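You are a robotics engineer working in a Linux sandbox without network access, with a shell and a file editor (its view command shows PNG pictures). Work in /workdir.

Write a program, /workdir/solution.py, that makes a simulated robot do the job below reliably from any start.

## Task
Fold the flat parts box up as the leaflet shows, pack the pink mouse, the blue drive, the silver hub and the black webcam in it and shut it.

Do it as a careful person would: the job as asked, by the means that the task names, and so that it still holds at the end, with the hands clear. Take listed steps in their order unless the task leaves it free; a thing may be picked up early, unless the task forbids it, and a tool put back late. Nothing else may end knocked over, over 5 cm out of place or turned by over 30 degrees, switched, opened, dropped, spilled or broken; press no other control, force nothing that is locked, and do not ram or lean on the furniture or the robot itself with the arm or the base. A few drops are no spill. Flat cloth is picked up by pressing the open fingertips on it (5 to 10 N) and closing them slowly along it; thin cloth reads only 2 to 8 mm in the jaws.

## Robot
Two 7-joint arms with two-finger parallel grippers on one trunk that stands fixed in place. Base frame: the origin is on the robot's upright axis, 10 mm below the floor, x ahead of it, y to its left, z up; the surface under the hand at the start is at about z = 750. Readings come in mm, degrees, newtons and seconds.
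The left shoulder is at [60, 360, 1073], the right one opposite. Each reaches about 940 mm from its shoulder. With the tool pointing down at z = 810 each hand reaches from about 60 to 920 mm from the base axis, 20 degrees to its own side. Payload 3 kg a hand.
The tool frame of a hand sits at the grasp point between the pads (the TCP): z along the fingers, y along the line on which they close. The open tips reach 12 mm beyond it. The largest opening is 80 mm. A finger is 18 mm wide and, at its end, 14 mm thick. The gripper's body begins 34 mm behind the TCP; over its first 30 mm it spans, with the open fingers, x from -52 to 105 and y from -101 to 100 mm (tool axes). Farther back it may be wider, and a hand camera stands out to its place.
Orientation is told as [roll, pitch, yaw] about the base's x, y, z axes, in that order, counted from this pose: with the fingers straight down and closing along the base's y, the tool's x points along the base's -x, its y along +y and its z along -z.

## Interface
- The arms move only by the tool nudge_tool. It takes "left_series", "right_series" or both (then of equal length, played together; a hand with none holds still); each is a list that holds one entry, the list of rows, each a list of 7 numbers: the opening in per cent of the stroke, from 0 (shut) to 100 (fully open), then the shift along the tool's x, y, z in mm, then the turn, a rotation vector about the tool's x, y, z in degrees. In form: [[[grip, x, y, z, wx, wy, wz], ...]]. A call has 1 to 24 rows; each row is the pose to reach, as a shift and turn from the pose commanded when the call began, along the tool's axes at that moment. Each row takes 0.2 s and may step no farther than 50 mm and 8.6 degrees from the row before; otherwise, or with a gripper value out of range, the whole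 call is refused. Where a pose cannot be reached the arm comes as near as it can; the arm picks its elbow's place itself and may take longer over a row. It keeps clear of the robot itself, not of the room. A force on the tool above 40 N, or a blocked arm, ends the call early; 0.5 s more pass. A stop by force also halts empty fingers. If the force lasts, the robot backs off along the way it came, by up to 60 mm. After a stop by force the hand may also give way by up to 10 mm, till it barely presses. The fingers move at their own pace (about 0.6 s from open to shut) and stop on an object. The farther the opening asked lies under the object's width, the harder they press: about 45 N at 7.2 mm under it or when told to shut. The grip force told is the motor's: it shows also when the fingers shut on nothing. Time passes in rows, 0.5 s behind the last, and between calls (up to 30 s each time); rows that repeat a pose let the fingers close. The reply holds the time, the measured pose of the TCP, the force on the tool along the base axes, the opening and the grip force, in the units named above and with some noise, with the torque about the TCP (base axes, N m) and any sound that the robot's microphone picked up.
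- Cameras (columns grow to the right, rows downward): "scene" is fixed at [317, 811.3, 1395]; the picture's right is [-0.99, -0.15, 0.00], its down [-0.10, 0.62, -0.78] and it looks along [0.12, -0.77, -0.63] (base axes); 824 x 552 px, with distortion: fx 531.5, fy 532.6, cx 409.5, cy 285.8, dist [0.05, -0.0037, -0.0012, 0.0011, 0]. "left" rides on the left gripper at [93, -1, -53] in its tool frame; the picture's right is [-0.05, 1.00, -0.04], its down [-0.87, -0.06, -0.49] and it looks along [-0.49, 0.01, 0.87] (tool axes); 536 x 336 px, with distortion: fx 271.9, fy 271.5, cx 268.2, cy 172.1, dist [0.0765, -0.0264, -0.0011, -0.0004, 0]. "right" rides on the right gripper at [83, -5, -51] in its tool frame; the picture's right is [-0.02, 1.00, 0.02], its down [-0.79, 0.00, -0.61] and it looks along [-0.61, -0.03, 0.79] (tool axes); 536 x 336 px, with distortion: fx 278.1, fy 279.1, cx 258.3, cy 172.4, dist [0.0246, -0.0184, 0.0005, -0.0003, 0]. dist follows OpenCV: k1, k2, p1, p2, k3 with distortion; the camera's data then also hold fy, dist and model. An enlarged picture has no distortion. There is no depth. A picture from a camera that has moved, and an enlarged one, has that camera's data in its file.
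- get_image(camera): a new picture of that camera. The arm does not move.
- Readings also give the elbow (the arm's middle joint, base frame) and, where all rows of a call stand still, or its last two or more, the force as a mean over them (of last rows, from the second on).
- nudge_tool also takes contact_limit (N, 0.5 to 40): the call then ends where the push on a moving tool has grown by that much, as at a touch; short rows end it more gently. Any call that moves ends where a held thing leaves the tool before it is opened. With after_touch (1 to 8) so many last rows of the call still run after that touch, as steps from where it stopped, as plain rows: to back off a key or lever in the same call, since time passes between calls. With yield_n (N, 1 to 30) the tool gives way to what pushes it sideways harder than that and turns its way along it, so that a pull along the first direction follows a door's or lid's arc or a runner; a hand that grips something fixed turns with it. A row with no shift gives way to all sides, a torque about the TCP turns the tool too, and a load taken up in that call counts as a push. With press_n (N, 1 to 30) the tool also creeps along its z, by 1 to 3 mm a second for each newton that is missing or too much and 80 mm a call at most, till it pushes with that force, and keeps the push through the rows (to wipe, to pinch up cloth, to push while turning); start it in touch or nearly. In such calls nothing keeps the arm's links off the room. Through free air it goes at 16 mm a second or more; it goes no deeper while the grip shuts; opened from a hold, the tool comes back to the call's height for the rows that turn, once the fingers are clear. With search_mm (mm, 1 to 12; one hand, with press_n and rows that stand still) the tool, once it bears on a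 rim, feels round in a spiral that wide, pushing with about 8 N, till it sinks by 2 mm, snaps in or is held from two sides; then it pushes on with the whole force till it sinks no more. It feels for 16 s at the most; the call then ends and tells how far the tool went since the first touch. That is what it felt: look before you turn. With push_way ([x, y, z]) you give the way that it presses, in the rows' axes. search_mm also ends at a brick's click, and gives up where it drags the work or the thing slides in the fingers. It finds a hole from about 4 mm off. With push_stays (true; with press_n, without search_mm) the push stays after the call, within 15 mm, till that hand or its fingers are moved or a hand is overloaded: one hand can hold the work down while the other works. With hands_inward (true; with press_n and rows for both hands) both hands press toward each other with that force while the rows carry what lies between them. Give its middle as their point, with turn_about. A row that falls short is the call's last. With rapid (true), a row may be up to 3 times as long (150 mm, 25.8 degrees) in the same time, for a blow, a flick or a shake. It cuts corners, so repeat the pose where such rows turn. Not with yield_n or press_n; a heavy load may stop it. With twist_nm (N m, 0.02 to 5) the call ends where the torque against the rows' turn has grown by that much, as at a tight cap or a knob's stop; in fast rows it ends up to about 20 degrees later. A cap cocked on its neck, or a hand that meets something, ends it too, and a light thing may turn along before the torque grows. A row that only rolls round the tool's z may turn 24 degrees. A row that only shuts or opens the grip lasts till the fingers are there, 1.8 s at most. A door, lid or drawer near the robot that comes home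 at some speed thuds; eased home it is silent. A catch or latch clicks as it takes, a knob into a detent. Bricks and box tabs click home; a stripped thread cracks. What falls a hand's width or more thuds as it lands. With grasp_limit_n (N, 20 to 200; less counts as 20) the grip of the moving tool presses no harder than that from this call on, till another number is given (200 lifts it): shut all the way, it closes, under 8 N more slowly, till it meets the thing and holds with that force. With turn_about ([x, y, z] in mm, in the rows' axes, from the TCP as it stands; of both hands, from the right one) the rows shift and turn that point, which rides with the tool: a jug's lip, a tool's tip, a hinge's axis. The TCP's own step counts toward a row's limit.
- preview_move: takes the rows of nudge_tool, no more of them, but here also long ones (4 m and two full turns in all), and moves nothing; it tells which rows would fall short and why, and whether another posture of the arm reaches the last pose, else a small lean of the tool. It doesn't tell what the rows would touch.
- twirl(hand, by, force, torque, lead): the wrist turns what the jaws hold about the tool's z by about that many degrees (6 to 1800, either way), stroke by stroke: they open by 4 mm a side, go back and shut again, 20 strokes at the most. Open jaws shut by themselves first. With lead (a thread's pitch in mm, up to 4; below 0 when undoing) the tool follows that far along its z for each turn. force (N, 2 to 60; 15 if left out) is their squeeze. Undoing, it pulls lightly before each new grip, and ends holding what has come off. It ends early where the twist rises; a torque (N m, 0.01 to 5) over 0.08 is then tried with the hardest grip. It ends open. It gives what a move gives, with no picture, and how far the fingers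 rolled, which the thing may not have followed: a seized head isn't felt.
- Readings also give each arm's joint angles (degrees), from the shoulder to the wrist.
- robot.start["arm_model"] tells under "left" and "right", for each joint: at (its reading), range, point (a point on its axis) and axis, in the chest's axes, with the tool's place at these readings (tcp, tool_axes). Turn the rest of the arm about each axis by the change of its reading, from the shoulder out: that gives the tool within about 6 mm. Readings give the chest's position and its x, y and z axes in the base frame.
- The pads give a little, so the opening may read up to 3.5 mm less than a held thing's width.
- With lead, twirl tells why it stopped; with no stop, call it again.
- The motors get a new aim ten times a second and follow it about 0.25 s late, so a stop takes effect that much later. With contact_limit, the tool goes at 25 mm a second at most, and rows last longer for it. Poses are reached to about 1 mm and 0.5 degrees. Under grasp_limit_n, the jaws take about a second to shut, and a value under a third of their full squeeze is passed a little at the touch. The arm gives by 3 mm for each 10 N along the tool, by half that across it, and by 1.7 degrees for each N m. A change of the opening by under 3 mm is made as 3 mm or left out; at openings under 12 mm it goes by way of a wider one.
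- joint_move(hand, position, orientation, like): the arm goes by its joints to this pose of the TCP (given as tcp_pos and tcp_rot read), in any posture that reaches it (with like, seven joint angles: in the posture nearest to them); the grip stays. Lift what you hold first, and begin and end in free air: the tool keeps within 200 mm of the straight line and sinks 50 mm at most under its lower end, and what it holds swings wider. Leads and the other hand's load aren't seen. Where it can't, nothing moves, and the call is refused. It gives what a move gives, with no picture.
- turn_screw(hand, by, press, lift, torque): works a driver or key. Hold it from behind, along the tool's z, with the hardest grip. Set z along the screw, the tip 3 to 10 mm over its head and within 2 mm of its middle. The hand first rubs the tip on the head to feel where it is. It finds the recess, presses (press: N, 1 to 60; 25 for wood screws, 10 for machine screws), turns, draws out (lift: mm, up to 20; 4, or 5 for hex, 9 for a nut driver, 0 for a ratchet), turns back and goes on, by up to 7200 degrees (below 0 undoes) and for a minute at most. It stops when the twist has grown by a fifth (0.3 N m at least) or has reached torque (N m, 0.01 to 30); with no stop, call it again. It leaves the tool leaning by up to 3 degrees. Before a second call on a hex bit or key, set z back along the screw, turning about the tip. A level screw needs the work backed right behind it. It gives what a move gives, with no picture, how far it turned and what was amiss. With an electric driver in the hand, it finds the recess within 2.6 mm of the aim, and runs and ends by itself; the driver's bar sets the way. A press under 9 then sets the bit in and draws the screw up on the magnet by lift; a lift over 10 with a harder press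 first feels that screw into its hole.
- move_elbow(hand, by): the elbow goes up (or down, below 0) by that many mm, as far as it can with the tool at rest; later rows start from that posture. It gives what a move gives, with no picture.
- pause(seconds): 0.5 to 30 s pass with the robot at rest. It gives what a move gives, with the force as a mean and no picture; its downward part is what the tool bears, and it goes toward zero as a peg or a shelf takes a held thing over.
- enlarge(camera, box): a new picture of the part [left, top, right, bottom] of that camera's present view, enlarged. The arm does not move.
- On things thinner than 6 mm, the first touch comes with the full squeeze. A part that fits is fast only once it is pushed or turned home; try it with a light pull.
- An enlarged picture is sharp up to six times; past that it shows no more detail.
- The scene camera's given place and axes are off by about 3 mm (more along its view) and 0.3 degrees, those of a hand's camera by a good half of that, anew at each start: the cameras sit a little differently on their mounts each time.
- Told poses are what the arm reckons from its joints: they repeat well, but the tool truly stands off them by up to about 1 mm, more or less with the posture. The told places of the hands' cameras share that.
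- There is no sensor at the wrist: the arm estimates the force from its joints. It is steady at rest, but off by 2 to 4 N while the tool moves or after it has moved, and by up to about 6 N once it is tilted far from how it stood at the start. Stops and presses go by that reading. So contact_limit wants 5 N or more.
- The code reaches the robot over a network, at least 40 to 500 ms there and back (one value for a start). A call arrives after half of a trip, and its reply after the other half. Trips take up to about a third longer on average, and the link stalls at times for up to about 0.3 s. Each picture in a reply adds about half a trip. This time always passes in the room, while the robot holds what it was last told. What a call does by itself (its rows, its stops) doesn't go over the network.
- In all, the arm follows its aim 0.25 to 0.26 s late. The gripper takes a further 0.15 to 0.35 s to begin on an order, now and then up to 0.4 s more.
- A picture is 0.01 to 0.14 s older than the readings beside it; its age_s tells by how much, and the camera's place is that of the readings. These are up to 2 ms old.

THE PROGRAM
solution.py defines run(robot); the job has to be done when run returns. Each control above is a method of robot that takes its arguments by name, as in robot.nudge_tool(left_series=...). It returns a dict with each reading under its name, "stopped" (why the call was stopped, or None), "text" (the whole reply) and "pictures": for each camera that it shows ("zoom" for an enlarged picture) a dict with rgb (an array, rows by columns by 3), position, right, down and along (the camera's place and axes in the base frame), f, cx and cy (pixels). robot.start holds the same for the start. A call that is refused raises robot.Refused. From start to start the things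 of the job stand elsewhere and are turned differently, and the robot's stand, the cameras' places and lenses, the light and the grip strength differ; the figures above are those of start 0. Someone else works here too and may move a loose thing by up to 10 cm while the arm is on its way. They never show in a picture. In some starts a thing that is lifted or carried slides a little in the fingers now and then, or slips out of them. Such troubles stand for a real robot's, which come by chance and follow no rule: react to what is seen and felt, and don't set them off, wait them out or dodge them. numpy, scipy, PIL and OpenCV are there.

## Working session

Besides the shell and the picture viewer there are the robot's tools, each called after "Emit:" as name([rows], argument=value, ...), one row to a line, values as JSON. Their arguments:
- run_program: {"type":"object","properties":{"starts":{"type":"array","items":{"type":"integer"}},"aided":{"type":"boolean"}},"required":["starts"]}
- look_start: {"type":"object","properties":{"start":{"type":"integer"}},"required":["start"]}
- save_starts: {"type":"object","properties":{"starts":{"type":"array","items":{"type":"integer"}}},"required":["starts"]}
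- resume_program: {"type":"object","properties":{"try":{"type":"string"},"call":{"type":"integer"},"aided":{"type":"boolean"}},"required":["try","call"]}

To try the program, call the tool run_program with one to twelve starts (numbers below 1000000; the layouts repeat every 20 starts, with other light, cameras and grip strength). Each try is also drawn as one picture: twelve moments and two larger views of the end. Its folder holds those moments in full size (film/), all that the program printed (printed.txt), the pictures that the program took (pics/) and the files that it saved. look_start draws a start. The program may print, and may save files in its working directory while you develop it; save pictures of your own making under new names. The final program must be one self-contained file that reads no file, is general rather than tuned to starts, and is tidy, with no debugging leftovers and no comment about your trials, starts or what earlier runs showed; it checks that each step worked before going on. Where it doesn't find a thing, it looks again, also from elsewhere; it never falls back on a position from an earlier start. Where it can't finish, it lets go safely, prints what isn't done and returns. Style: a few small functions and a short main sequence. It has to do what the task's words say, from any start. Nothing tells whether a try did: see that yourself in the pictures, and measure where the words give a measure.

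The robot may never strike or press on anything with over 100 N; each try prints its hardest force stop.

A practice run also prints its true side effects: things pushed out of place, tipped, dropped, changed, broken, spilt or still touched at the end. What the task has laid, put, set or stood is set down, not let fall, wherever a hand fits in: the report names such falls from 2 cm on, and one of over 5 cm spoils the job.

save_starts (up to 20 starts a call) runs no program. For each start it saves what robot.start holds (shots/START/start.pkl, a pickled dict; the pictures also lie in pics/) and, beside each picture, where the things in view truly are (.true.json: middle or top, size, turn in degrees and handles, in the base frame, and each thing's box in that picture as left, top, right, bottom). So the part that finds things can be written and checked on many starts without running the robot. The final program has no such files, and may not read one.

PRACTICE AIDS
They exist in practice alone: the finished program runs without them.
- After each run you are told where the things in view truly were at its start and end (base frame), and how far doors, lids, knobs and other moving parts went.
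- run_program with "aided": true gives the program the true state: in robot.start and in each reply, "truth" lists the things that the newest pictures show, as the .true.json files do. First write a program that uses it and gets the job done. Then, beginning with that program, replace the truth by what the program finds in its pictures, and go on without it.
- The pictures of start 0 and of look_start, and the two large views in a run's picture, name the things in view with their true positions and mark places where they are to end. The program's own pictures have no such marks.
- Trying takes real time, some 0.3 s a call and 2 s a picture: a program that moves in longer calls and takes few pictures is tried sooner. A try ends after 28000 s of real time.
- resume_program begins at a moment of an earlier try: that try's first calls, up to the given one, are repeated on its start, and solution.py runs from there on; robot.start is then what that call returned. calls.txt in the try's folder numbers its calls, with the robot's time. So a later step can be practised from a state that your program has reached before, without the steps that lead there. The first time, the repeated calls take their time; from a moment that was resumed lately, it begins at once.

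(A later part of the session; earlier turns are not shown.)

```bash
cd /workdir && wc -l src/* dev/*.py && cat src/10_geometry.py src/20_blank.py src/30_arm.py
```

```text
  121 src/10_geometry.py
   70 src/20_blank.py
  165 src/30_arm.py
  155 src/40_plan.py
  158 src/45_sight.py
   47 src/46_things.py
  126 src/50_look.py
  108 src/60_crease.py
  254 src/62_tray.py
   32 src/70_pack.py
   61 src/80_shut.py
   19 dev/arm.py
   11 dev/chk.py
   10 dev/dry.py
   43 dev/fake.py
   28 dev/geo.py
  120 dev/hooks.py
   10 dev/leaf.py
  126 dev/lib.py
   17 dev/maps.py
   17 dev/mont.py
   16 dev/off.py
   21 dev/ortho.py
   38 dev/shut_091.py
   10 dev/sum.py
   42 dev/trial.py
   28 dev/vis.py
 1853 total
"""Fold the flat parts box, pack the four things in it and shut it.

Lengths are in mm and angles in degrees. The box frame has its origin on the table under the
middle of the box's floor, y toward the lid and z up.
"""
import re
from collections import namedtuple
from contextlib import suppress
from functools import cached_property
from itertools import cycle, islice, product, tee

import cv2
import numpy as np
from scipy import ndimage
from scipy.optimize import least_squares
from scipy.spatial.distance import cdist
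from scipy.spatial.transform import Rotation


class Trouble(Exception):
    """A step did not work out."""


# ---------------------------------------------------------------- geometry

def vec(*values):
    return np.array(values, float)


X, Y, UP = np.eye(3)
TOOL_DOWN = np.diag([-1.0, 1.0, -1.0])
TIP, FINGER, OPEN = 12.0, 13.0, 80.0  # tips beyond the TCP, their thickness, widest opening
Pose = namedtuple("Pose", "p R gap")


def turn(axis, angle):
    return Rotation.from_rotvec(np.multiply.outer(angle, axis), degrees=True).as_matrix()


def heading(angle):
    return vec(np.cos(np.radians(angle)), np.sin(np.radians(angle)), 0)


def azimuth(v):
    return np.degrees(np.arctan2(v[..., 1], v[..., 0]))


def norm(v):
    return np.linalg.norm(v, axis=-1)


def along(corners, spacing):
    """Points along the line through the corners."""
    corners = np.asarray(corners, float)
    return np.vstack([np.linspace(a, b, int(norm(b - a) / spacing) + 2)
                      for a, b in zip(corners, corners[1:])])


def square_grid(reach, spacing):
    steps = np.arange(-reach, reach + spacing / 2, spacing)
    return np.dstack(np.meshgrid(steps, steps, 0))


def box_distance(points, low, high):
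    """Signed distance of points from an axis-aligned box."""
    out = np.maximum(np.subtract(low, points), np.subtract(points, high))
    return norm(np.maximum(out, 0)) + np.minimum(out.max(-1), 0)


def tool(camera, lean=0, toward=0):
    """Tool axes: fingers down, camera toward one azimuth, wrist leaning toward another."""
    return turn(heading(toward + 90), lean) @ turn(UP, camera - 180) @ TOOL_DOWN


def tips(point, R, gap, side=None):
    """The pose with the middle of the fingertips at the point or, given a side (an azimuth),
    the gripping edge of the fingertip on that side."""
    y = 0 if side is None else gap / 2 * np.sign(R[:, 1] @ heading(side))
    return Pose(point - R @ vec(0, y, TIP), R, gap)


def tip_of(pose):
    return pose.p + TIP * pose.R[:, 2]


def shifted(pose, by):
    return pose._replace(p=pose.p + by)


def swung(pivot, axis, angle):
    """The frame that is turned about the line through the pivot."""
    return Frame(pivot - turn(axis, angle) @ pivot, R=turn(axis, angle))


class Frame:
    """A place with its axes."""

    def __init__(self, origin, yaw=0.0, R=None):
        self.origin, self.R = np.array(origin, float), turn(UP, yaw) if R is None else R
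        self.yaw = azimuth(self.R[:, 0])

    def to_base(self, points):
        return np.asarray(points, float) @ self.R.T + self.origin

    def to_local(self, points):
        return (np.asarray(points, float) - self.origin) @ self.R

    def place(self, pose):
        return Pose(self.to_base(pose.p), self.R @ pose.R, pose.gap)

    def relative(self, pose):
        return Pose(self.to_local(pose.p), self.R.T @ pose.R, pose.gap)

    def moved(self, x, y, yaw, z=0.0):
        return Frame(self.origin + (x, y, z), self.yaw + yaw)

    def distance(self, other, radius):
        """How far a point that far from the origin lies from its place in the other frame."""
        return norm(other.origin - self.origin) + radius * norm(other.R[:, 0] - self.R[:, 0])


# ---------------------------------------------------------------- the blank

CARD = 3.0
Panel = namedtuple("Panel", "parent outward hinge outline")


def mirrored(half):
    return half + [(-x, y) for x, y in reversed(half)]


def cut_blank():
    """The panels as they lie flat: parent, azimuth away from it, place of the crease, outline."""
    panels = {
        "floor": Panel(None, 0, 0, mirrored([(101.5, -81.5), (101.5, 81.5)])),
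        "front wall": Panel("floor", -90, 81.5, mirrored([(102.5, -126.5), (102.5, -81.5)])),
        "wall top": Panel("front wall", -90, 126.5, mirrored([(98.5, -133.3), (98.5, -126.5)])),
        "inner wall": Panel("wall top", -90, 133.3, mirrored([(95.5, -175.3), (98.5, -133.3)])),
        "back wall": Panel("floor", 90, 81.5, mirrored([(101, 81.5), (101, 126.5)])),
        "lid": Panel("back wall", 90, 126.5, mirrored([(97.2, 126.5), (97.2, 279.3)])),
        "flap": Panel("lid", 90, 279.3, mirrored([(91.5, 279.3), (80, 315.5)])),
    }
    for side, sign, outward in (("right", 1, 0), ("left", -1, 180)):
        for name, parent, way, hinge, outline in (
            ("side", "floor", outward, 101.5,
             [(101.5, -78.3), (146.5, -78.3), (146.5, 78.3), (101.5, 78.3)]),
            ("back ear", f"{side} side", 90, 78.3,
             [(104, 78.3), (144.5, 78.3), (144.5, 110), (134.5, 130), (104, 130)]),
            ("front ear", f"{side} side", -90, 78.3,
             [(104, -136.5), (134, -136.5), (144, -116), (144, -78.3), (104, -78.3)]),
            ("wing", "lid", outward, 97.2,
             [(97.2, 131.5), (106, 134), (118, 146), (133.2, 172), (133.2, 258), (97.2, 272)]),
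        ):
            panels[f"{side} {name}"] = Panel(parent, way, hinge,
                                             [(sign * x, y) for x, y in outline][::sign])
    return panels


PANELS = cut_blank()


def folded(name, angles, points=None):
    """Where points of a panel (its outline if none are given) are at these crease angles."""
    points = np.array(PANELS[name].outline if points is None else points, float)
    if points.shape[1] == 2:
        points = np.column_stack([points, np.full(len(points), CARD / 2)])
    while (panel := PANELS[name]).parent:
        pivot = heading(panel.outward) * panel.hinge + UP * CARD / 2
        points = (points - pivot) @ turn(heading(panel.outward - 90), angles.get(name, 0)).T + pivot
        name = panel.parent
    return points


def edges(angles, spacing=12):
    """Points along the edges of all panels."""
    outlines = [folded(name, angles) for name in PANELS]
    return np.vstack([along([*corners, corners[0]], spacing) for corners in outlines])


def standing_edges(angles):
    points = edges(angles)
    return points[points[:, 2] > 2 * CARD]


def faces(angles, names=PANELS):
    """The outlines of both faces of these panels."""
    return [folded(name, angles, [(*corner, z) for corner in PANELS[name].outline])
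            for name in names for z in (0, CARD)]



# ---------------------------------------------------------------- the arms

HAND_BOXES = [((-22, -101, -60), (22, 101, -34)), ((-32, -101, -140), (32, 101, -60)),
              ((-52, -40, -80), (-20, 40, -40)), ((20, -12, -95), (80, 12, -55))]
FINGER_BOXES = [((-9, 0, -7), (9, FINGER, TIP)), ((-10, 4, -16), (10, 20, -7)),
                ((-11, 8, -34), (11, 26, -16))]


class Arm:
    """One arm: a model of its links, and the calls that move it. Poses are in the box frame."""

    def __init__(self, cell, name):
        start = cell.robot.start
        self.cell, self.robot, self.name = cell, cell.robot, name
        self.model = {key: np.array(value) for key, value in start["arm_model"][name].items()}
        self.chest = vec(*start["chest position"])
        self.shoulder = self.chest + self.model["point"][0]
        self.sign = self.model["axis"][0][2]
        self.commanded = hand = cell.box.place(self.measured())
        self.camera = (start["pictures"][name]["position"] - hand.p) @ hand.R
        self.mount = np.zeros(7)  # the camera's error: shift, turn, and pixels lost at an edge
        self.white = None         # the table's colour in that camera

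    @property
    def aim(self):
        return self.cell.box.relative(self.commanded)

    @aim.setter
    def aim(self, pose):
        self.commanded = self.cell.box.place(pose)

    def read(self, key):
        return np.array(self.cell.reply[f"{self.name}_{key}"], float)

    def measured(self):
        R = Rotation.from_euler("xyz", self.read("tcp_rot"), degrees=True).as_matrix() @ TOOL_DOWN
        return self.cell.box.relative(Pose(self.read("tcp_pos"), R, float(self.read("finger_gap"))))

    def force(self):
        return self.read("contact_force") @ self.cell.box.R

    def joints(self):
        return self.read("joint angles")

    def links(self, q):
        """Joint points, joint axes, tool place and tool axes for rows of joint angles."""
        R, shift, points, axes = np.tile(np.eye(3), (len(q), 1, 1)), self.chest, [], []
        model = self.model
        for axis, point, angle in zip(model["axis"], model["point"], (q - model["at"]).T):
            points.append(R @ point + shift)
            axes.append(R @ axis)
            R = R @ turn(axis, angle)
            shift = points[-1] - R @ point
        return np.array(points), np.array(axes), R @ model["tcp"] + shift, R @ model["tool_axes"].T

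    def solve(self, poses, swivel=0.0):
        """Joint angles for the poses, and the degrees to spare before a joint's limit."""
        p, R, _ = map(np.array, zip(*map(self.cell.box.place, poses)))
        q = np.tile(vec(0, 15, 0, 120, 0, 50, 0), (len(p), 1))
        bearing = azimuth(p - 200 * R[:, :, 2] - self.shoulder)
        q[:, 0], q[:, 2] = self.sign * bearing - 0.8 * swivel, swivel
        q[:, 6] = self.sign * (bearing - azimuth(R[:, :, 0]) + 180)
        liked = q.copy()
        for pull in [0.6] * 9 + [0] * 3:
            points, axes, at, now = self.links(q)
            error = np.hstack([(p - at) / 300, np.cross(now, R, axis=1).sum(2) / 2])[..., None]
            J = np.dstack([np.cross(axes, at - points) / 300, axes]).transpose(1, 2, 0)
            Jt = J.transpose(0, 2, 1)
            step = np.radians((liked - q) * (0, 0, pull, 0, pull, 0, 0))[..., None]
            step = (step + Jt @ np.linalg.solve(J @ Jt + 1e-4 * np.eye(6), error - J @ step))[..., 0]
            q += np.degrees(step / np.maximum(1, 2 * np.abs(step).max(1, keepdims=True)))
        q[:, 6] = (q[:, 6] + 225) % 360 - 225
        low, high = self.model["range"].T
        low = np.maximum(low, (-180, -180, -180, 35, -180, -180, -360))  # the elbow stays bent
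        spare = np.minimum(q - low, high - q).min(1)
        return q, np.where(norm(error[..., 0]) < 0.003, spare, -90)

    def balls(self, q):
        """The arm as balls (centres, radii): first its foot, last its hand."""
        (_, shoulder, _, elbow, wrist, _, flange), axes, p, R = self.links(np.atleast_2d(q))
        x, y, z = R.transpose(2, 0, 1)
        upper, fore = self.sign * axes[2], self.sign * axes[4]
        balls = [(shoulder - UP * d, r) for d, r in ((290, 90), (200, 68), (120, 64))]
        balls += [(shoulder + axes[1] * d, 62) for d in (-60, 60)]
        balls += [(shoulder + upper * d, 60) for d in (130, 235)]
        balls += [(elbow + axes[3] * d, 58) for d in (-55, 55)]
        balls += [(wrist - fore * d + axes[5] * s, r) for d, s, r in (
            (295, 0, 58), (220, 0, 58), (175, 45, 45), (130, 72, 35), (90, 82, 35), (50, 88, 36),
            (0, 82, 50), (0, 35, 50), (0, -5, 50))]
        balls += [(flange - z * d, 48) for d in (145, 107, 71, 35)]
        balls += [(p - z * d + y * s, r) for d, r in ((120, 30), (88, 34), (58, 27))
                  for s in (-77, -38, 0, 38, 77)]
        balls += [(p - z * 62 - x * 28 + y * s, 27) for s in (-25, 25)]
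        balls += [(p + R @ (self.camera - (3, 0, 8)), 26)]
        return np.stack([ball[0] for ball in balls], 1), vec(*[ball[1] for ball in balls])

    def clearance(self, pose, q, card, things):
        """How far the hand and the forearm stay from points on the card and on things,
        and the fingers from the latter."""
        points = np.vstack([card, things, UP * 1e4])
        local = (points - pose.p) @ pose.R
        boxes = HAND_BOXES + [(self.camera - (22, 18, 26), self.camera + (15, 18, 10))]
        gaps = [box_distance(local, *box).min() for box in boxes]
        local[:, 1] = np.abs(local[:, 1]) - pose.gap / 2
        gaps += [box_distance(local[len(card):], *box).min() for box in FINGER_BOXES]
        centres, radii = self.balls(q)
        return min(*gaps, (cdist(self.cell.box.to_base(points), centres[0]) - radii)[:, :22].min())

    def jump(self, pose, q):
        """Go to the pose by the joints."""
        p, R, _ = self.cell.box.place(pose)
        angles = Rotation.from_matrix(R @ TOOL_DOWN).as_euler("xyz", degrees=True)
        try:
            self.cell.reply = self.robot.joint_move(hand=self.name, position=p.tolist(),
                                                    orientation=angles.tolist(), like=q.tolist())
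        except self.robot.Refused as refusal:
            raise Trouble(f"the {self.name} arm finds no way: {refusal}") from None
        self.aim = pose._replace(gap=self.aim.gap)
        self.check()

    def move(self, *poses, step=30, settle=0, **options):
        """Go through the poses in straight lines, at most step mm a row. Card that slides out
        of the fingers does not end the move."""
        path = [self.aim]
        for pose in poses:
            last = path[-1]
            swing = Rotation.from_matrix(last.R.T @ pose.R).as_rotvec(degrees=True)
            count = int(max(norm(pose.p - last.p) / step, norm(swing) / 6)) + 1
            path += [Pose(last.p + (pose.p - last.p) * t, last.R @ turn(swing, t), pose.gap)
                     for t in np.arange(1, count + 1) / count]
        path = path[1:] + path[-1:] * settle
        while path:
            part, path, (p, R, _) = path[:24], path[24:], self.aim
            rows = vec(*[(np.clip(100 * pose.gap / OPEN, 0, 100), *(pose.p - p) @ R,
                          *Rotation.from_matrix(R.T @ pose.R).as_rotvec(degrees=True)) for pose in part])
            self.cell.reply = self.robot.nudge_tool(**{f"{self.name}_series": [rows.tolist()]}, **options)
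            self.aim = part[-1]
            if slid := re.search(r"row (\d+).*left the tool", self.cell.reply["stopped"] or ""):
                self.sync()
                return self.move(*part[min(int(slid[1]), len(part)) - 1:], *path, step=step, **options)
            self.check()

    def check(self):
        reply = self.cell.reply
        if reply["stopped"] or "out of reach" in reply["text"]:
            self.sync()
            raise Trouble(f"the {self.name} arm {reply['stopped'] or 'does not reach'}")

    def sync(self):
        """Take the measured pose as the commanded one; right after a stop and in free air."""
        self.aim = self.measured()._replace(gap=self.aim.gap)

    def grip(self, gap, **options):
        self.move(self.aim._replace(gap=gap), settle=1, **options)

    def press(self, way, force, *poses, **options):
        """Push that way with that force while going through the poses."""
        self.move(*poses, press_n=force, push_way=(way @ self.aim.R).tolist(), **options)

    def back_off(self, *shifts, step=20):
        """Leave a contact by these shifts, one after the other."""
        self.move(*[shifted(self.aim, by) for by in np.cumsum(shifts, 0)], step=step)
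        self.sync()
```

```bash
cd /workdir && cat src/40_plan.py src/45_sight.py
```

```text
# ---------------------------------------------------------------- keeping clear

LEAFLET_HALF, LEAFLET_HEIGHT, LEAFLET_SLOPE = 210.0, 265.0, 54.0
ARM_MARGIN, LEAFLET_MARGIN, AMPLE = 22.0, 6.0, 20.0
SWIVELS = vec(0, -30, 30, -55, 55)

# A way to do something: poses to go through, the card's edges at each of them (or at all of
# them), and what else tells this way from the others.
Way = namedtuple("Way", "arm poses card how", defaults=(None, None))


class Cell:
    """The two arms and what is known about the table."""

    def __init__(self, robot):
        self.robot, self.reply = robot, robot.start
        self.box = Frame((0, 0, 745))             # the plain table frame until the box is found
        self.angles = dict.fromkeys(PANELS, 0.0)  # how far each panel is folded
        self.leaflet = Frame((1e4, 0, 0))         # the middle of its foot, with x pointing into it
        self.things = {}                          # frames of the loose things
        self.table = None                         # on its near edge, with x pointing into it
        self.arms = self.left, self.right = Arm(self, "left"), Arm(self, "right")

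    def other(self, arm):
        return self.right if arm is self.left else self.left


def leaflet_distance(cell, points):
    x, y, z = np.moveaxis(cell.leaflet.to_local(points), -1, 0)
    cos, sin, _ = heading(LEAFLET_SLOPE)
    face = np.maximum.reduce([z * cos - x * sin, z - LEAFLET_HEIGHT, -x])
    beside = np.abs(y) - LEAFLET_HALF
    return np.where(beside > 0, np.hypot(np.maximum(face, 0), beside), face)


def room(cell, arm, q, others):
    """For rows of joint angles, the mm to spare from the leaflet, the table, the arm's own
    foot and the other arm in those postures."""
    (centres, radii), (theirs, their_radii) = arm.balls(q), cell.other(arm).balls(others)
    apart = np.min([(cdist(centres.reshape(-1, 3), balls) - their_radii).min(1) for balls in theirs], 0)
    spare = [leaflet_distance(cell, centres) - radii - LEAFLET_MARGIN,
             2 * (centres[:, 3:22, 2] - radii[3:22] - cell.box.origin[2]),
             apart.reshape(len(centres), -1) - radii - ARM_MARGIN]
    spare += [norm(centres[:, 15:] - centres[:, [k]]) - radii[15:] - radii[k] - 10 for k in range(5)]
    return np.min([part.min(1) for part in spare], 0)


def travel(cell, arm, pose, swivel=0.0):
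    """Take the hand through free air to the pose, by a detour if the direct way is tight."""
    start, end = arm.joints(), arm.solve([pose], swivel)[0][0]
    lowest = cell.box.origin[2] + min(arm.aim.p[2], pose.p[2]) - 12

    def spare_along(a, b):
        t = np.linspace(0, 1, 13)[:, None, None]
        path = (a * (1 - t) + b * t).reshape(-1, 7)
        return np.minimum(room(cell, arm, path, cell.other(arm).joints()),
                          2 * (arm.links(path)[2][:, 2] - lowest)).reshape(13, -1)

    direct = spare_along(start, end)
    enough = min(direct[0, 0], direct[-1, 0], AMPLE) - 3
    if direct.min() < enough:
        detours = [Pose(p + vec(dx, -arm.sign * dy, dz) @ cell.box.R, cell.box.R.T @ R, pose.gap)
                   for p, R in product((arm.aim.p, pose.p), arm.links(np.linspace(start, end, 5))[3])
                   for dx, dy, dz in product((-80, 0, 80), (0, 70, 160), (20, 110))]
        via, spare = arm.solve(detours)
        spare = np.min([spare_along(start, via).min(0), spare_along(via, end).min(0), 3 * spare], 0)
        best = np.argmax(np.minimum(spare, enough) - (norm(via - start) + norm(via - end)) / 200)
        if max(spare[best], direct.min()) < min(enough, -8):
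            raise Trouble(f"the {arm.name} arm has no clear way")
        if spare[best] > direct.min():
            arm.jump(detours[best], via[best])
    arm.jump(pose, end)


def safe_height(cell):
    """The height at which the fingertips pass over the card and see it well."""
    return standing_edges(cell.angles)[:, 2].max(initial=70) + 40


def rise(cell, arm, height=None):
    """Lift the fingertips straight up to a safe height."""
    missing = (height or safe_height(cell)) - tip_of(arm.measured())[2]
    if missing > 3:
        arm.back_off(UP * missing)


def overhead(cell, arm, x, y, height):
    """The pose over a place in the base frame, with the camera looking away from the robot."""
    return tips(cell.box.to_local((x, y, cell.box.origin[2] + height)), tool(180 - cell.box.yaw),
                arm.aim.gap)


def parking(cell, arm):
    return overhead(cell, arm, 440, -arm.sign * 520, 280)


def stand_by(cell, arm):
    """Take the arm to its own side, out of the other one's way."""
    if norm(parking(cell, arm).p - arm.aim.p) > 30:
        rise(cell, arm)
        travel(cell, arm, parking(cell, arm))


def hovering(cell, pose):
    return shifted(pose, UP * max(0, safe_height(cell) - tip_of(pose)[2]))


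def upright(pose):
    return tips(tip_of(pose), tool(azimuth(pose.R[:, 0])), pose.gap)


def rate(cell, way, alone, things, helper):
    """How well the arm goes that way (-inf: not at all), with the best swivel of its elbow and
    the pose to begin from."""
    arm, other, above = way.arm, cell.other(way.arm), hovering(cell, way.poses[0])
    others = other.solve([parking(cell, other)])[0] if alone else other.joints()
    path = [upright(above) if alone else above, above, *way.poses]
    q, spare = arm.solve(path * len(SWIVELS), np.repeat(SWIVELS, len(path)))
    spare = np.minimum(room(cell, arm, q, others), 3 * (spare - 2)).reshape(len(SWIVELS), -1).min(1)
    q = q.reshape(len(SWIVELS), -1, 7)
    spare = np.minimum(spare.clip(max=AMPLE), 85 - np.abs(np.diff(q, axis=1)).max((1, 2)))
    cards = way.card or [standing_edges(cell.angles)]
    for k in np.flatnonzero(spare > -8):
        spare[k] = min(spare[k], 4 * min(map(arm.clearance, way.poses, q[k, 2:], cycle(cards), cycle([things]))))
    scores = np.where(spare > -8, spare - np.abs(SWIVELS) / 12, -np.inf)
    if helper:
        scores += room(cell, arm, q[:, -1], other.solve(helper)[0]).clip(max=5)
    return scores.max(), SWIVELS[np.argmax(scores)], path[0]


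def reach(cell, ways, alone=True, touching=None, helper=()):
    """Choose one of the ways, of equal ones the first, and take its hand over its first pose.
    Unless the other hand is needed where it is, that one makes room. Helper tells poses that
    the other hand is to take while this one stays at the way's end."""
    things = cell.box.to_local(thing_points(cell, but=touching))
    scores, swivels, begins = zip(*[rate(cell, way, alone, things, helper) for way in ways])
    best = int(np.argmax(scores - np.linspace(0, 8, len(ways))))
    if scores[best] == -np.inf:
        raise Trouble("no hand finds room")
    arm = ways[best].arm
    if alone:
        stand_by(cell, cell.other(arm))
    rise(cell, arm)
    travel(cell, arm, begins[best], swivels[best])
    return ways[best]


def descend(cell, arm, pose, **options):
    """Come down to the pose from over it, with the fingers set before."""
    arm.move(hovering(cell, pose))
    arm.grip(pose.gap)
    arm.move(shifted(pose, UP * 25), step=20, **options)
    arm.move(pose, step=8, **options)


# ---------------------------------------------------------------- pictures

CARD_BROWN = 0.22
MOUNT_SPREAD = vec(1, 1, 2, 0.12, 0.12, 0.12, 0.5)


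class View:
    """A picture of a hand's camera, without distortion, and where it was taken from."""

    def __init__(self, arm):
        picture = arm.robot.get_image(camera=arm.name)["pictures"][arm.name]
        self.arm = arm
        self.K = vec((picture["f"], 0, picture["cx"]),
                     (0, picture.get("fy", picture["f"]), picture["cy"]), (0, 0, 1))
        self.told = Frame(picture["position"],
                          R=vec(picture["right"], picture["down"], picture["along"]).T)
        self.mount(arm.mount)
        rgb, dist = np.float32(picture["rgb"]), np.float32(picture.get("dist", np.zeros(5)))
        self.colour = np.log(cv2.undistort(cv2.GaussianBlur(rgb, (0, 0), 1), self.K, dist) + 6)
        self.seen = np.uint8(cv2.undistort(np.ones(rgb.shape[:2]), self.K, dist) > 0.99)
        self.mask_robot()
        if arm.white is None:
            arm.white = self.table_colour()

    def mask_robot(self):
        hand, other = self.arm.cell.box.place(self.arm.measured()), self.arm.cell.other(self.arm)
        for sign in (-1, 1):
            finger = [(x, sign * (hand.gap / 2 + y), z) for x in (-14, 14)
                      for y, z in ((-4, 16), (18, 16), (31, -30), (-4, -30))]
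            pixels = np.int32(self.project(hand.p + finger @ hand.R.T))
            cv2.fillConvexPoly(self.seen, cv2.convexHull(pixels), 0)
        centres, radii = other.balls(other.joints())
        centres = self.camera.to_local(centres[0])
        grazing = np.sqrt(np.maximum(norm(centres) ** 2 - (radii + 6) ** 2, 1))
        self.seen[(self.rays @ centres.T > grazing).any(2)] = 0

    def table_colour(self):
        table = (650, 0, self.arm.cell.box.origin[2]) + square_grid(220, 5) * (1, 2, 1)
        colours = np.dstack([self.sample(part * self.seen, table) for part in cv2.split(self.colour)])
        return np.median(colours[(np.ptp(colours, axis=2) < 0.25) & (colours[..., 1] > 4)], 0)

    def mount(self, error):
        """Correct the camera's told place by a shift and a turn along its own axes."""
        self.camera = Frame(self.told.to_base(error[:3]), R=self.told.R @ turn(error[3:6], 1))

    def project(self, points):
        rays = self.camera.to_local(points) @ self.K.T
        return rays[..., :2] / np.maximum(rays[..., 2:], 1)

    def sample(self, layer, points, outside=0):
        rows_columns = np.moveaxis(self.project(points), -1, 0)[::-1]
        return ndimage.map_coordinates(layer, rows_columns, float, order=1, cval=outside)

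    @cached_property
    def rays(self):
        """The direction of each pixel in the camera's axes."""
        rays = np.dstack([*np.indices(self.seen.shape)[::-1], np.ones(self.seen.shape)])
        rays = rays @ np.linalg.inv(self.K).T
        return rays / norm(rays)[..., None]

    @cached_property
    def tint(self):
        """Brightness, red over green and green over blue, as logarithms against the table."""
        red, green, blue = np.moveaxis(self.colour - self.arm.white, -1, 0)
        return green, red - green, green - blue

    @cached_property
    def card(self):
        """1 where the picture shows card, -1 where it shows something else, 0 where nothing."""
        _, reddish, yellowish = self.tint
        brown = reddish + yellowish - 2 * np.maximum(reddish - yellowish - 0.1, 0)
        return np.where(cv2.medianBlur(np.float32(brown), 5) > CARD_BROWN, 1, -1) * self.seen

    @cached_property
    def off_card(self):
        """The signed distance in pixels from the edge of the card."""
        outside, inside = (ndimage.distance_transform_edt(part) for part in (self.card < 1, self.card > -1))
        return cv2.GaussianBlur(outside - inside + self.card / 2, (0, 0), 1)


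def covered(eye, outlines, points):
    """Which points lie, seen from the eye, within one of the convex outlines."""
    within = np.zeros(len(points), bool)
    for rays in (corners - eye for corners in outlines):
        walls = np.cross(rays, np.roll(rays, -1, 0))
        within |= ((points - eye) @ walls.T * (walls @ rays.mean(0)) > 0).all(1)
    return within


def silhouette(eye, outlines, spacing):
    """Points on the silhouette of the outlines, and the ways outward from them."""
    points, ways = [], []
    for corners in outlines:
        for a, b in zip(corners, np.roll(corners, -1, 0)):
            count = int(norm(b - a) / spacing) + 1
            way = np.cross(np.cross(b - a, a - corners.mean(0)), b - a)
            points += [a + (b - a) * (k + 0.5) / count for k in range(count)]
            ways += [way / norm(way)] * count
    points, ways = np.array(points), np.array(ways)
    free = ~(covered(eye, outlines, points + 0.2 * ways) | covered(eye, outlines, points + 6 * ways))
    return points[free], ways[free]


def search(views, outlines, frame, reach, swing):
    """The place within that reach and swing where the outlines best match the card in view."""
    rims = [silhouette(frame.to_local(view.camera.origin), outlines, 25) for view in views]
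    while reach > 4:
        steps, band = np.linspace(-reach, reach, 31 if reach > 40 else 9), np.clip(reach / 2, 4, 14)
        shifts = vec(*product(steps, steps, [0]))
        yaws = np.linspace(-swing, swing, max(7, int(swing / 6) * 2 + 1))
        scores = -np.add.outer(np.abs(yaws) * 3, norm(shifts)) / 1000
        for (k, yaw), (view, (points, ways)) in product(enumerate(yaws), zip(views, rims)):
            inner, outer = (view.sample(view.card, frame.moved(0, 0, yaw).to_base(points + by * ways)
                                        + shifts[:, None]) for by in (-band, band))
            scores[k] += (np.maximum(inner, 0) * np.maximum(-outer, 0) + np.minimum(inner, 0) / 2).sum(1)
        k, n = np.unravel_index(scores.argmax(), scores.shape)
        frame = frame.moved(*shifts[n, :2], yaws[k])
        reach, swing = 1.3 * (steps[1] - steps[0]), 1.3 * (yaws[1] - yaws[0])
    return frame


def misfit(view, outlines, frame):
    """A function that tells, for a frame near the given one, by how many pixels the points of
    the silhouette miss the card's edge."""
    points, _ = silhouette(frame.to_local(view.camera.origin), outlines, 5)
    well_seen = cv2.erode(view.seen, np.ones((13, 13)), borderValue=0)
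    points = points[view.sample(well_seen, frame.to_base(points)) > 0.5]
    return lambda near: view.sample(view.off_card, near.to_base(points), 9) - view.arm.mount[6]


def locate(views, outlines, frame, reach, swing):
    """The frame nearby that fits best, and the share of the silhouette that then fits."""
    frame = search(views, outlines, frame, reach, swing)
    misses = [misfit(view, outlines, frame) for view in views]
    result = least_squares(
        lambda x: np.concatenate([x / (8, 8, 3), *[miss(frame.moved(*x)) for miss in misses]]),
        np.zeros(3), loss="cauchy")
    return frame.moved(*result.x), np.sum(np.abs(result.fun[3:]) < 2.5) / max(len(result.fun), 60)


def calibrate(cell, views):
    """Fit the flat blank's place and both cameras' mounts to pictures from several sides."""
    misses = [misfit(view, faces({}), cell.box) for view in views]

    def residuals(x):
        cell.left.mount, cell.right.mount = mounts = x[3:].reshape(2, -1)
        for view in views:
            view.mount(view.arm.mount)
        return np.concatenate([*mounts / MOUNT_SPREAD, *[miss(cell.box.moved(*x[:3])) for miss in misses]])

    x = np.zeros(17)
    for loss in ("soft_l1", "cauchy"):
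        x = least_squares(residuals, x, loss=loss, max_nfev=40).x
    if np.mean(np.abs(residuals(x)) < 2) < 0.7:
        raise Trouble("the blank's pictures do not agree")
    cell.box = cell.box.moved(*x[:3])
```

```bash
cd /workdir && cat src/46_things.py src/50_look.py
```

```text
# ---------------------------------------------------------------- the loose things

# A kind of thing: its usual size, the level at which its looks are matched, how much a pixel is
# like it, its shape within a window (half sizes), and its place in the box.
Kind = namedtuple("Kind", "size level likeness shape window place")
THINGS = {
    "pink mouse": Kind(
        vec(92, 54, 31), 14, lambda view: 3 * (view.tint[1] - view.tint[2]) - 0.3,
        lambda x, y: np.hypot(x / 46, y / 27) < 1, (58, 39), Frame((-50, -20, CARD), 133)),
    "blue drive": Kind(
        vec(75, 45, 17), 9, lambda view: -2.5 * (view.tint[1] + view.tint[2]) - 0.4,
        lambda x, y: (x < 40) & (y < 24), (52, 35), Frame((-21, 48, CARD), 0)),
    "silver hub": Kind(  # known by its row of four dark ports
        vec(88, 30, 18), 18, lambda view: 1.5 * ndimage.black_tophat(view.colour[..., 0], 15),
        lambda x, y: (x < 36) & (np.abs(x % 19 - 9.5) < 3.5) & (y < 7), (40, 12),
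        Frame((56, 24, CARD), 117)),
    "black webcam": Kind(
        vec(72, 31, 26), 13, lambda view: -2 * (view.colour - view.arm.white).max(2) - 0.9,
        lambda x, y: (x < 39) & (y < 16), (54, 32), Frame((21, -25, CARD), 134)),
}
LIKE_ENOUGH = 0.75


def thing_points(cell, but=None):
    """Points on the tops of the loose things."""
    grid = square_grid(1, 0.25) * 0.54 + 1.08 * UP
    tops = [frame.to_base(grid * THINGS[name].size) for name, frame in cell.things.items() if name != but]
    return np.reshape(tops, (-1, 3))


def spot(view, name, around, reach):
    """How well the thing matches the picture within that reach of a point, and where it does."""
    kind, grid, patch = THINGS[name], around + square_grid(reach + 60, 2), square_grid(60, 2)
    likeness = view.sample(np.clip(kind.likeness(view), 0, 1) * view.seen, grid + UP * kind.level)
    ripple = np.indices(likeness.shape).sum(0) % 2 * 0.06  # keeps faint marks from matching
    picture, best = np.float32(ndimage.gaussian_filter(likeness, 1) + ripple), (0, None)
    for yaw in range(0, 180, 3):
        x, y, _ = np.moveaxis(np.abs(Frame((0, 0, 0), yaw).to_local(patch)), -1, 0)
        window = np.float32((x < kind.window[0]) & (y < kind.window[1]))
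        pattern = ndimage.gaussian_filter(np.float32(kind.shape(x, y)), 1.2)
        scores = cv2.matchTemplate(picture, pattern, cv2.TM_CCOEFF_NORMED, mask=window)
        _, score, _, (column, row) = cv2.minMaxLoc(scores)
        if score > best[0]:
            best = score, Frame(grid[row + len(patch) // 2, column + len(patch) // 2], yaw)
    return best


# ---------------------------------------------------------------- looking

LOOKOUTS = [(350, -200), (350, 200), (560, -150), (560, 200), (400, -20), (420, -380)]
LOOKOUT_HEIGHT = 330
LEAFLET_DRAWINGS = [  # its brown drawings, as (along the foot, up the slope)
    [(158, 54), (96, 90), (46, 54), (116, 20)], [(-74, 86), (-132, 86), (-132, 18), (-74, 18)],
    [(-110, 140), (-160, 170), (-194, 144), (-144, 116)]]


def lookouts(cell):
    """Pictures of the table from one place after another."""
    for x, y in LOOKOUTS:
        arm = cell.left if y > 0 else cell.right
        reach(cell, [Way(arm, [overhead(cell, arm, x, y, LOOKOUT_HEIGHT)])])
        yield View(arm)


def find_outlines(name, views, outlines, guess, swing):
    """Look for the outlines in more and more of the views."""
    seen = [next(views)]
    for view in views:
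        seen.append(view)
        frame, share = locate(seen, outlines, guess, 260, swing)
        if share > 0.5:
            return frame
    raise Trouble(f"the {name} is nowhere to be seen")


def find_box(cell, views):
    guess = Frame((540, 150, cell.box.origin[2]))
    cell.box = find_outlines("box", views, faces(cell.angles), guess, 90)


def find_leaflet(cell, views):
    cos, sin, _ = heading(LEAFLET_SLOPE)
    drawings = [vec(*[(up * cos, y, up * sin) for y, up in corners]) for corners in LEAFLET_DRAWINGS]
    cell.leaflet = find_outlines("leaflet", views, drawings, Frame((780, 100, cell.box.origin[2])), 40)


def find_thing(cell, name, views):
    for view in views:
        score, frame = spot(view, name, vec(580, -60, cell.box.origin[2]), 360)
        if score > LIKE_ENOUGH and leaflet_distance(cell, frame.origin + UP * 20) > 0:
            cell.things[name] = frame
            return
    raise Trouble(f"the {name} is nowhere to be seen")


def find_table_edge(cell, views):
    """The line on the robot's side of the box that has table on one side and not on the other."""
    def tints(view, points):
        return np.dstack([view.sample(np.where(view.seen, part, np.nan), points, np.nan)
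                          for part in view.tint]) / (0.25, 0.06, 0.06)

    def scores(yaw):
        lines = middles[:, None] + np.outer(np.arange(-450, 450, 8), heading(yaw + 90))
        for view in views:
            inner, outer = (np.mean([tints(view, lines + side * by * heading(yaw)) for by in (4, 8)], 0)
                            for side in (1, -1))
            telling = (norm(inner) < 1.3) & (outer[..., 1:].sum(2) < 4)
            yield np.where(telling, np.clip(norm(inner - outer) - 0.4, 0, 0.6), 0).sum(1)

    middles = cell.box.origin - np.outer(np.arange(80, cell.box.origin[0] - 230, 4), X)
    yaws = np.arange(-24, 25)
    k, n = np.unravel_index(np.argmax([sum(scores(yaw)) for yaw in yaws]), (len(yaws), len(middles)))
    cell.table = Frame(middles[n], yaws[k])


def feel_table(cell):
    """Find the table's height by touching the blank."""
    arm, (near,), *_ = reach(cell, [Way(cell.left, [tips(UP * 24, tool(camera), 40)])
                                    for camera in (90, 180)])
    arm.move(near, step=20)
    arm.press(-UP, 9, settle=22)
    if arm.force()[2] < 5:
        raise Trouble("the table is not to be felt")
    cell.box = cell.box.moved(0, 0, 0, tip_of(arm.measured())[2] - CARD)


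def views_of_blank(cell):
    for arm, middle, cameras in ((cell.left, (0, 60, 230), (0, 90, 180, -90)),
                                 (cell.right, (0, -20, 230), (180, -90, 0))):
        for camera in cameras:
            with suppress(Trouble):
                reach(cell, [Way(arm, [tips(middle + back * heading(camera), tool(camera), OPEN)])
                             for back in (80, 0)])
                yield View(arm)


def survey(cell):
    """Find the blank, the leaflet and the things."""
    for arm in cell.arms:
        rise(cell, arm, LOOKOUT_HEIGHT)
    views = iter(tee(lookouts(cell), 5 + len(THINGS)))
    find_box(cell, next(views))
    find_leaflet(cell, next(views))
    feel_table(cell)
    find_box(cell, next(views))
    find_leaflet(cell, next(views))
    around = [*islice(next(views), 2), *views_of_blank(cell)]
    calibrate(cell, around)
    find_table_edge(cell, around)
    for name in THINGS:
        find_thing(cell, name, next(views))


def look(cell, arm, *loose):
    """Find the box again in a new picture, with the angles of the loose panels."""
    view = View(arm)
    frame, share = locate([view], faces(cell.angles), cell.box, 24, 8)
    if share > 0.4:
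        cell.box = frame
    else:
        find_box(cell, lookouts(cell))
    return share > 0.4


def approach(cell, ways, *loose, helper=()):
    """Like reach, with a look at the box from over the first pose."""
    for _ in range(4):
        way, expected = reach(cell, ways, helper=helper), cell.box
        if look(cell, way.arm, *loose) and expected.distance(cell.box, 150) < 20:
            return way
    raise Trouble("the box is not where it seemed")
```

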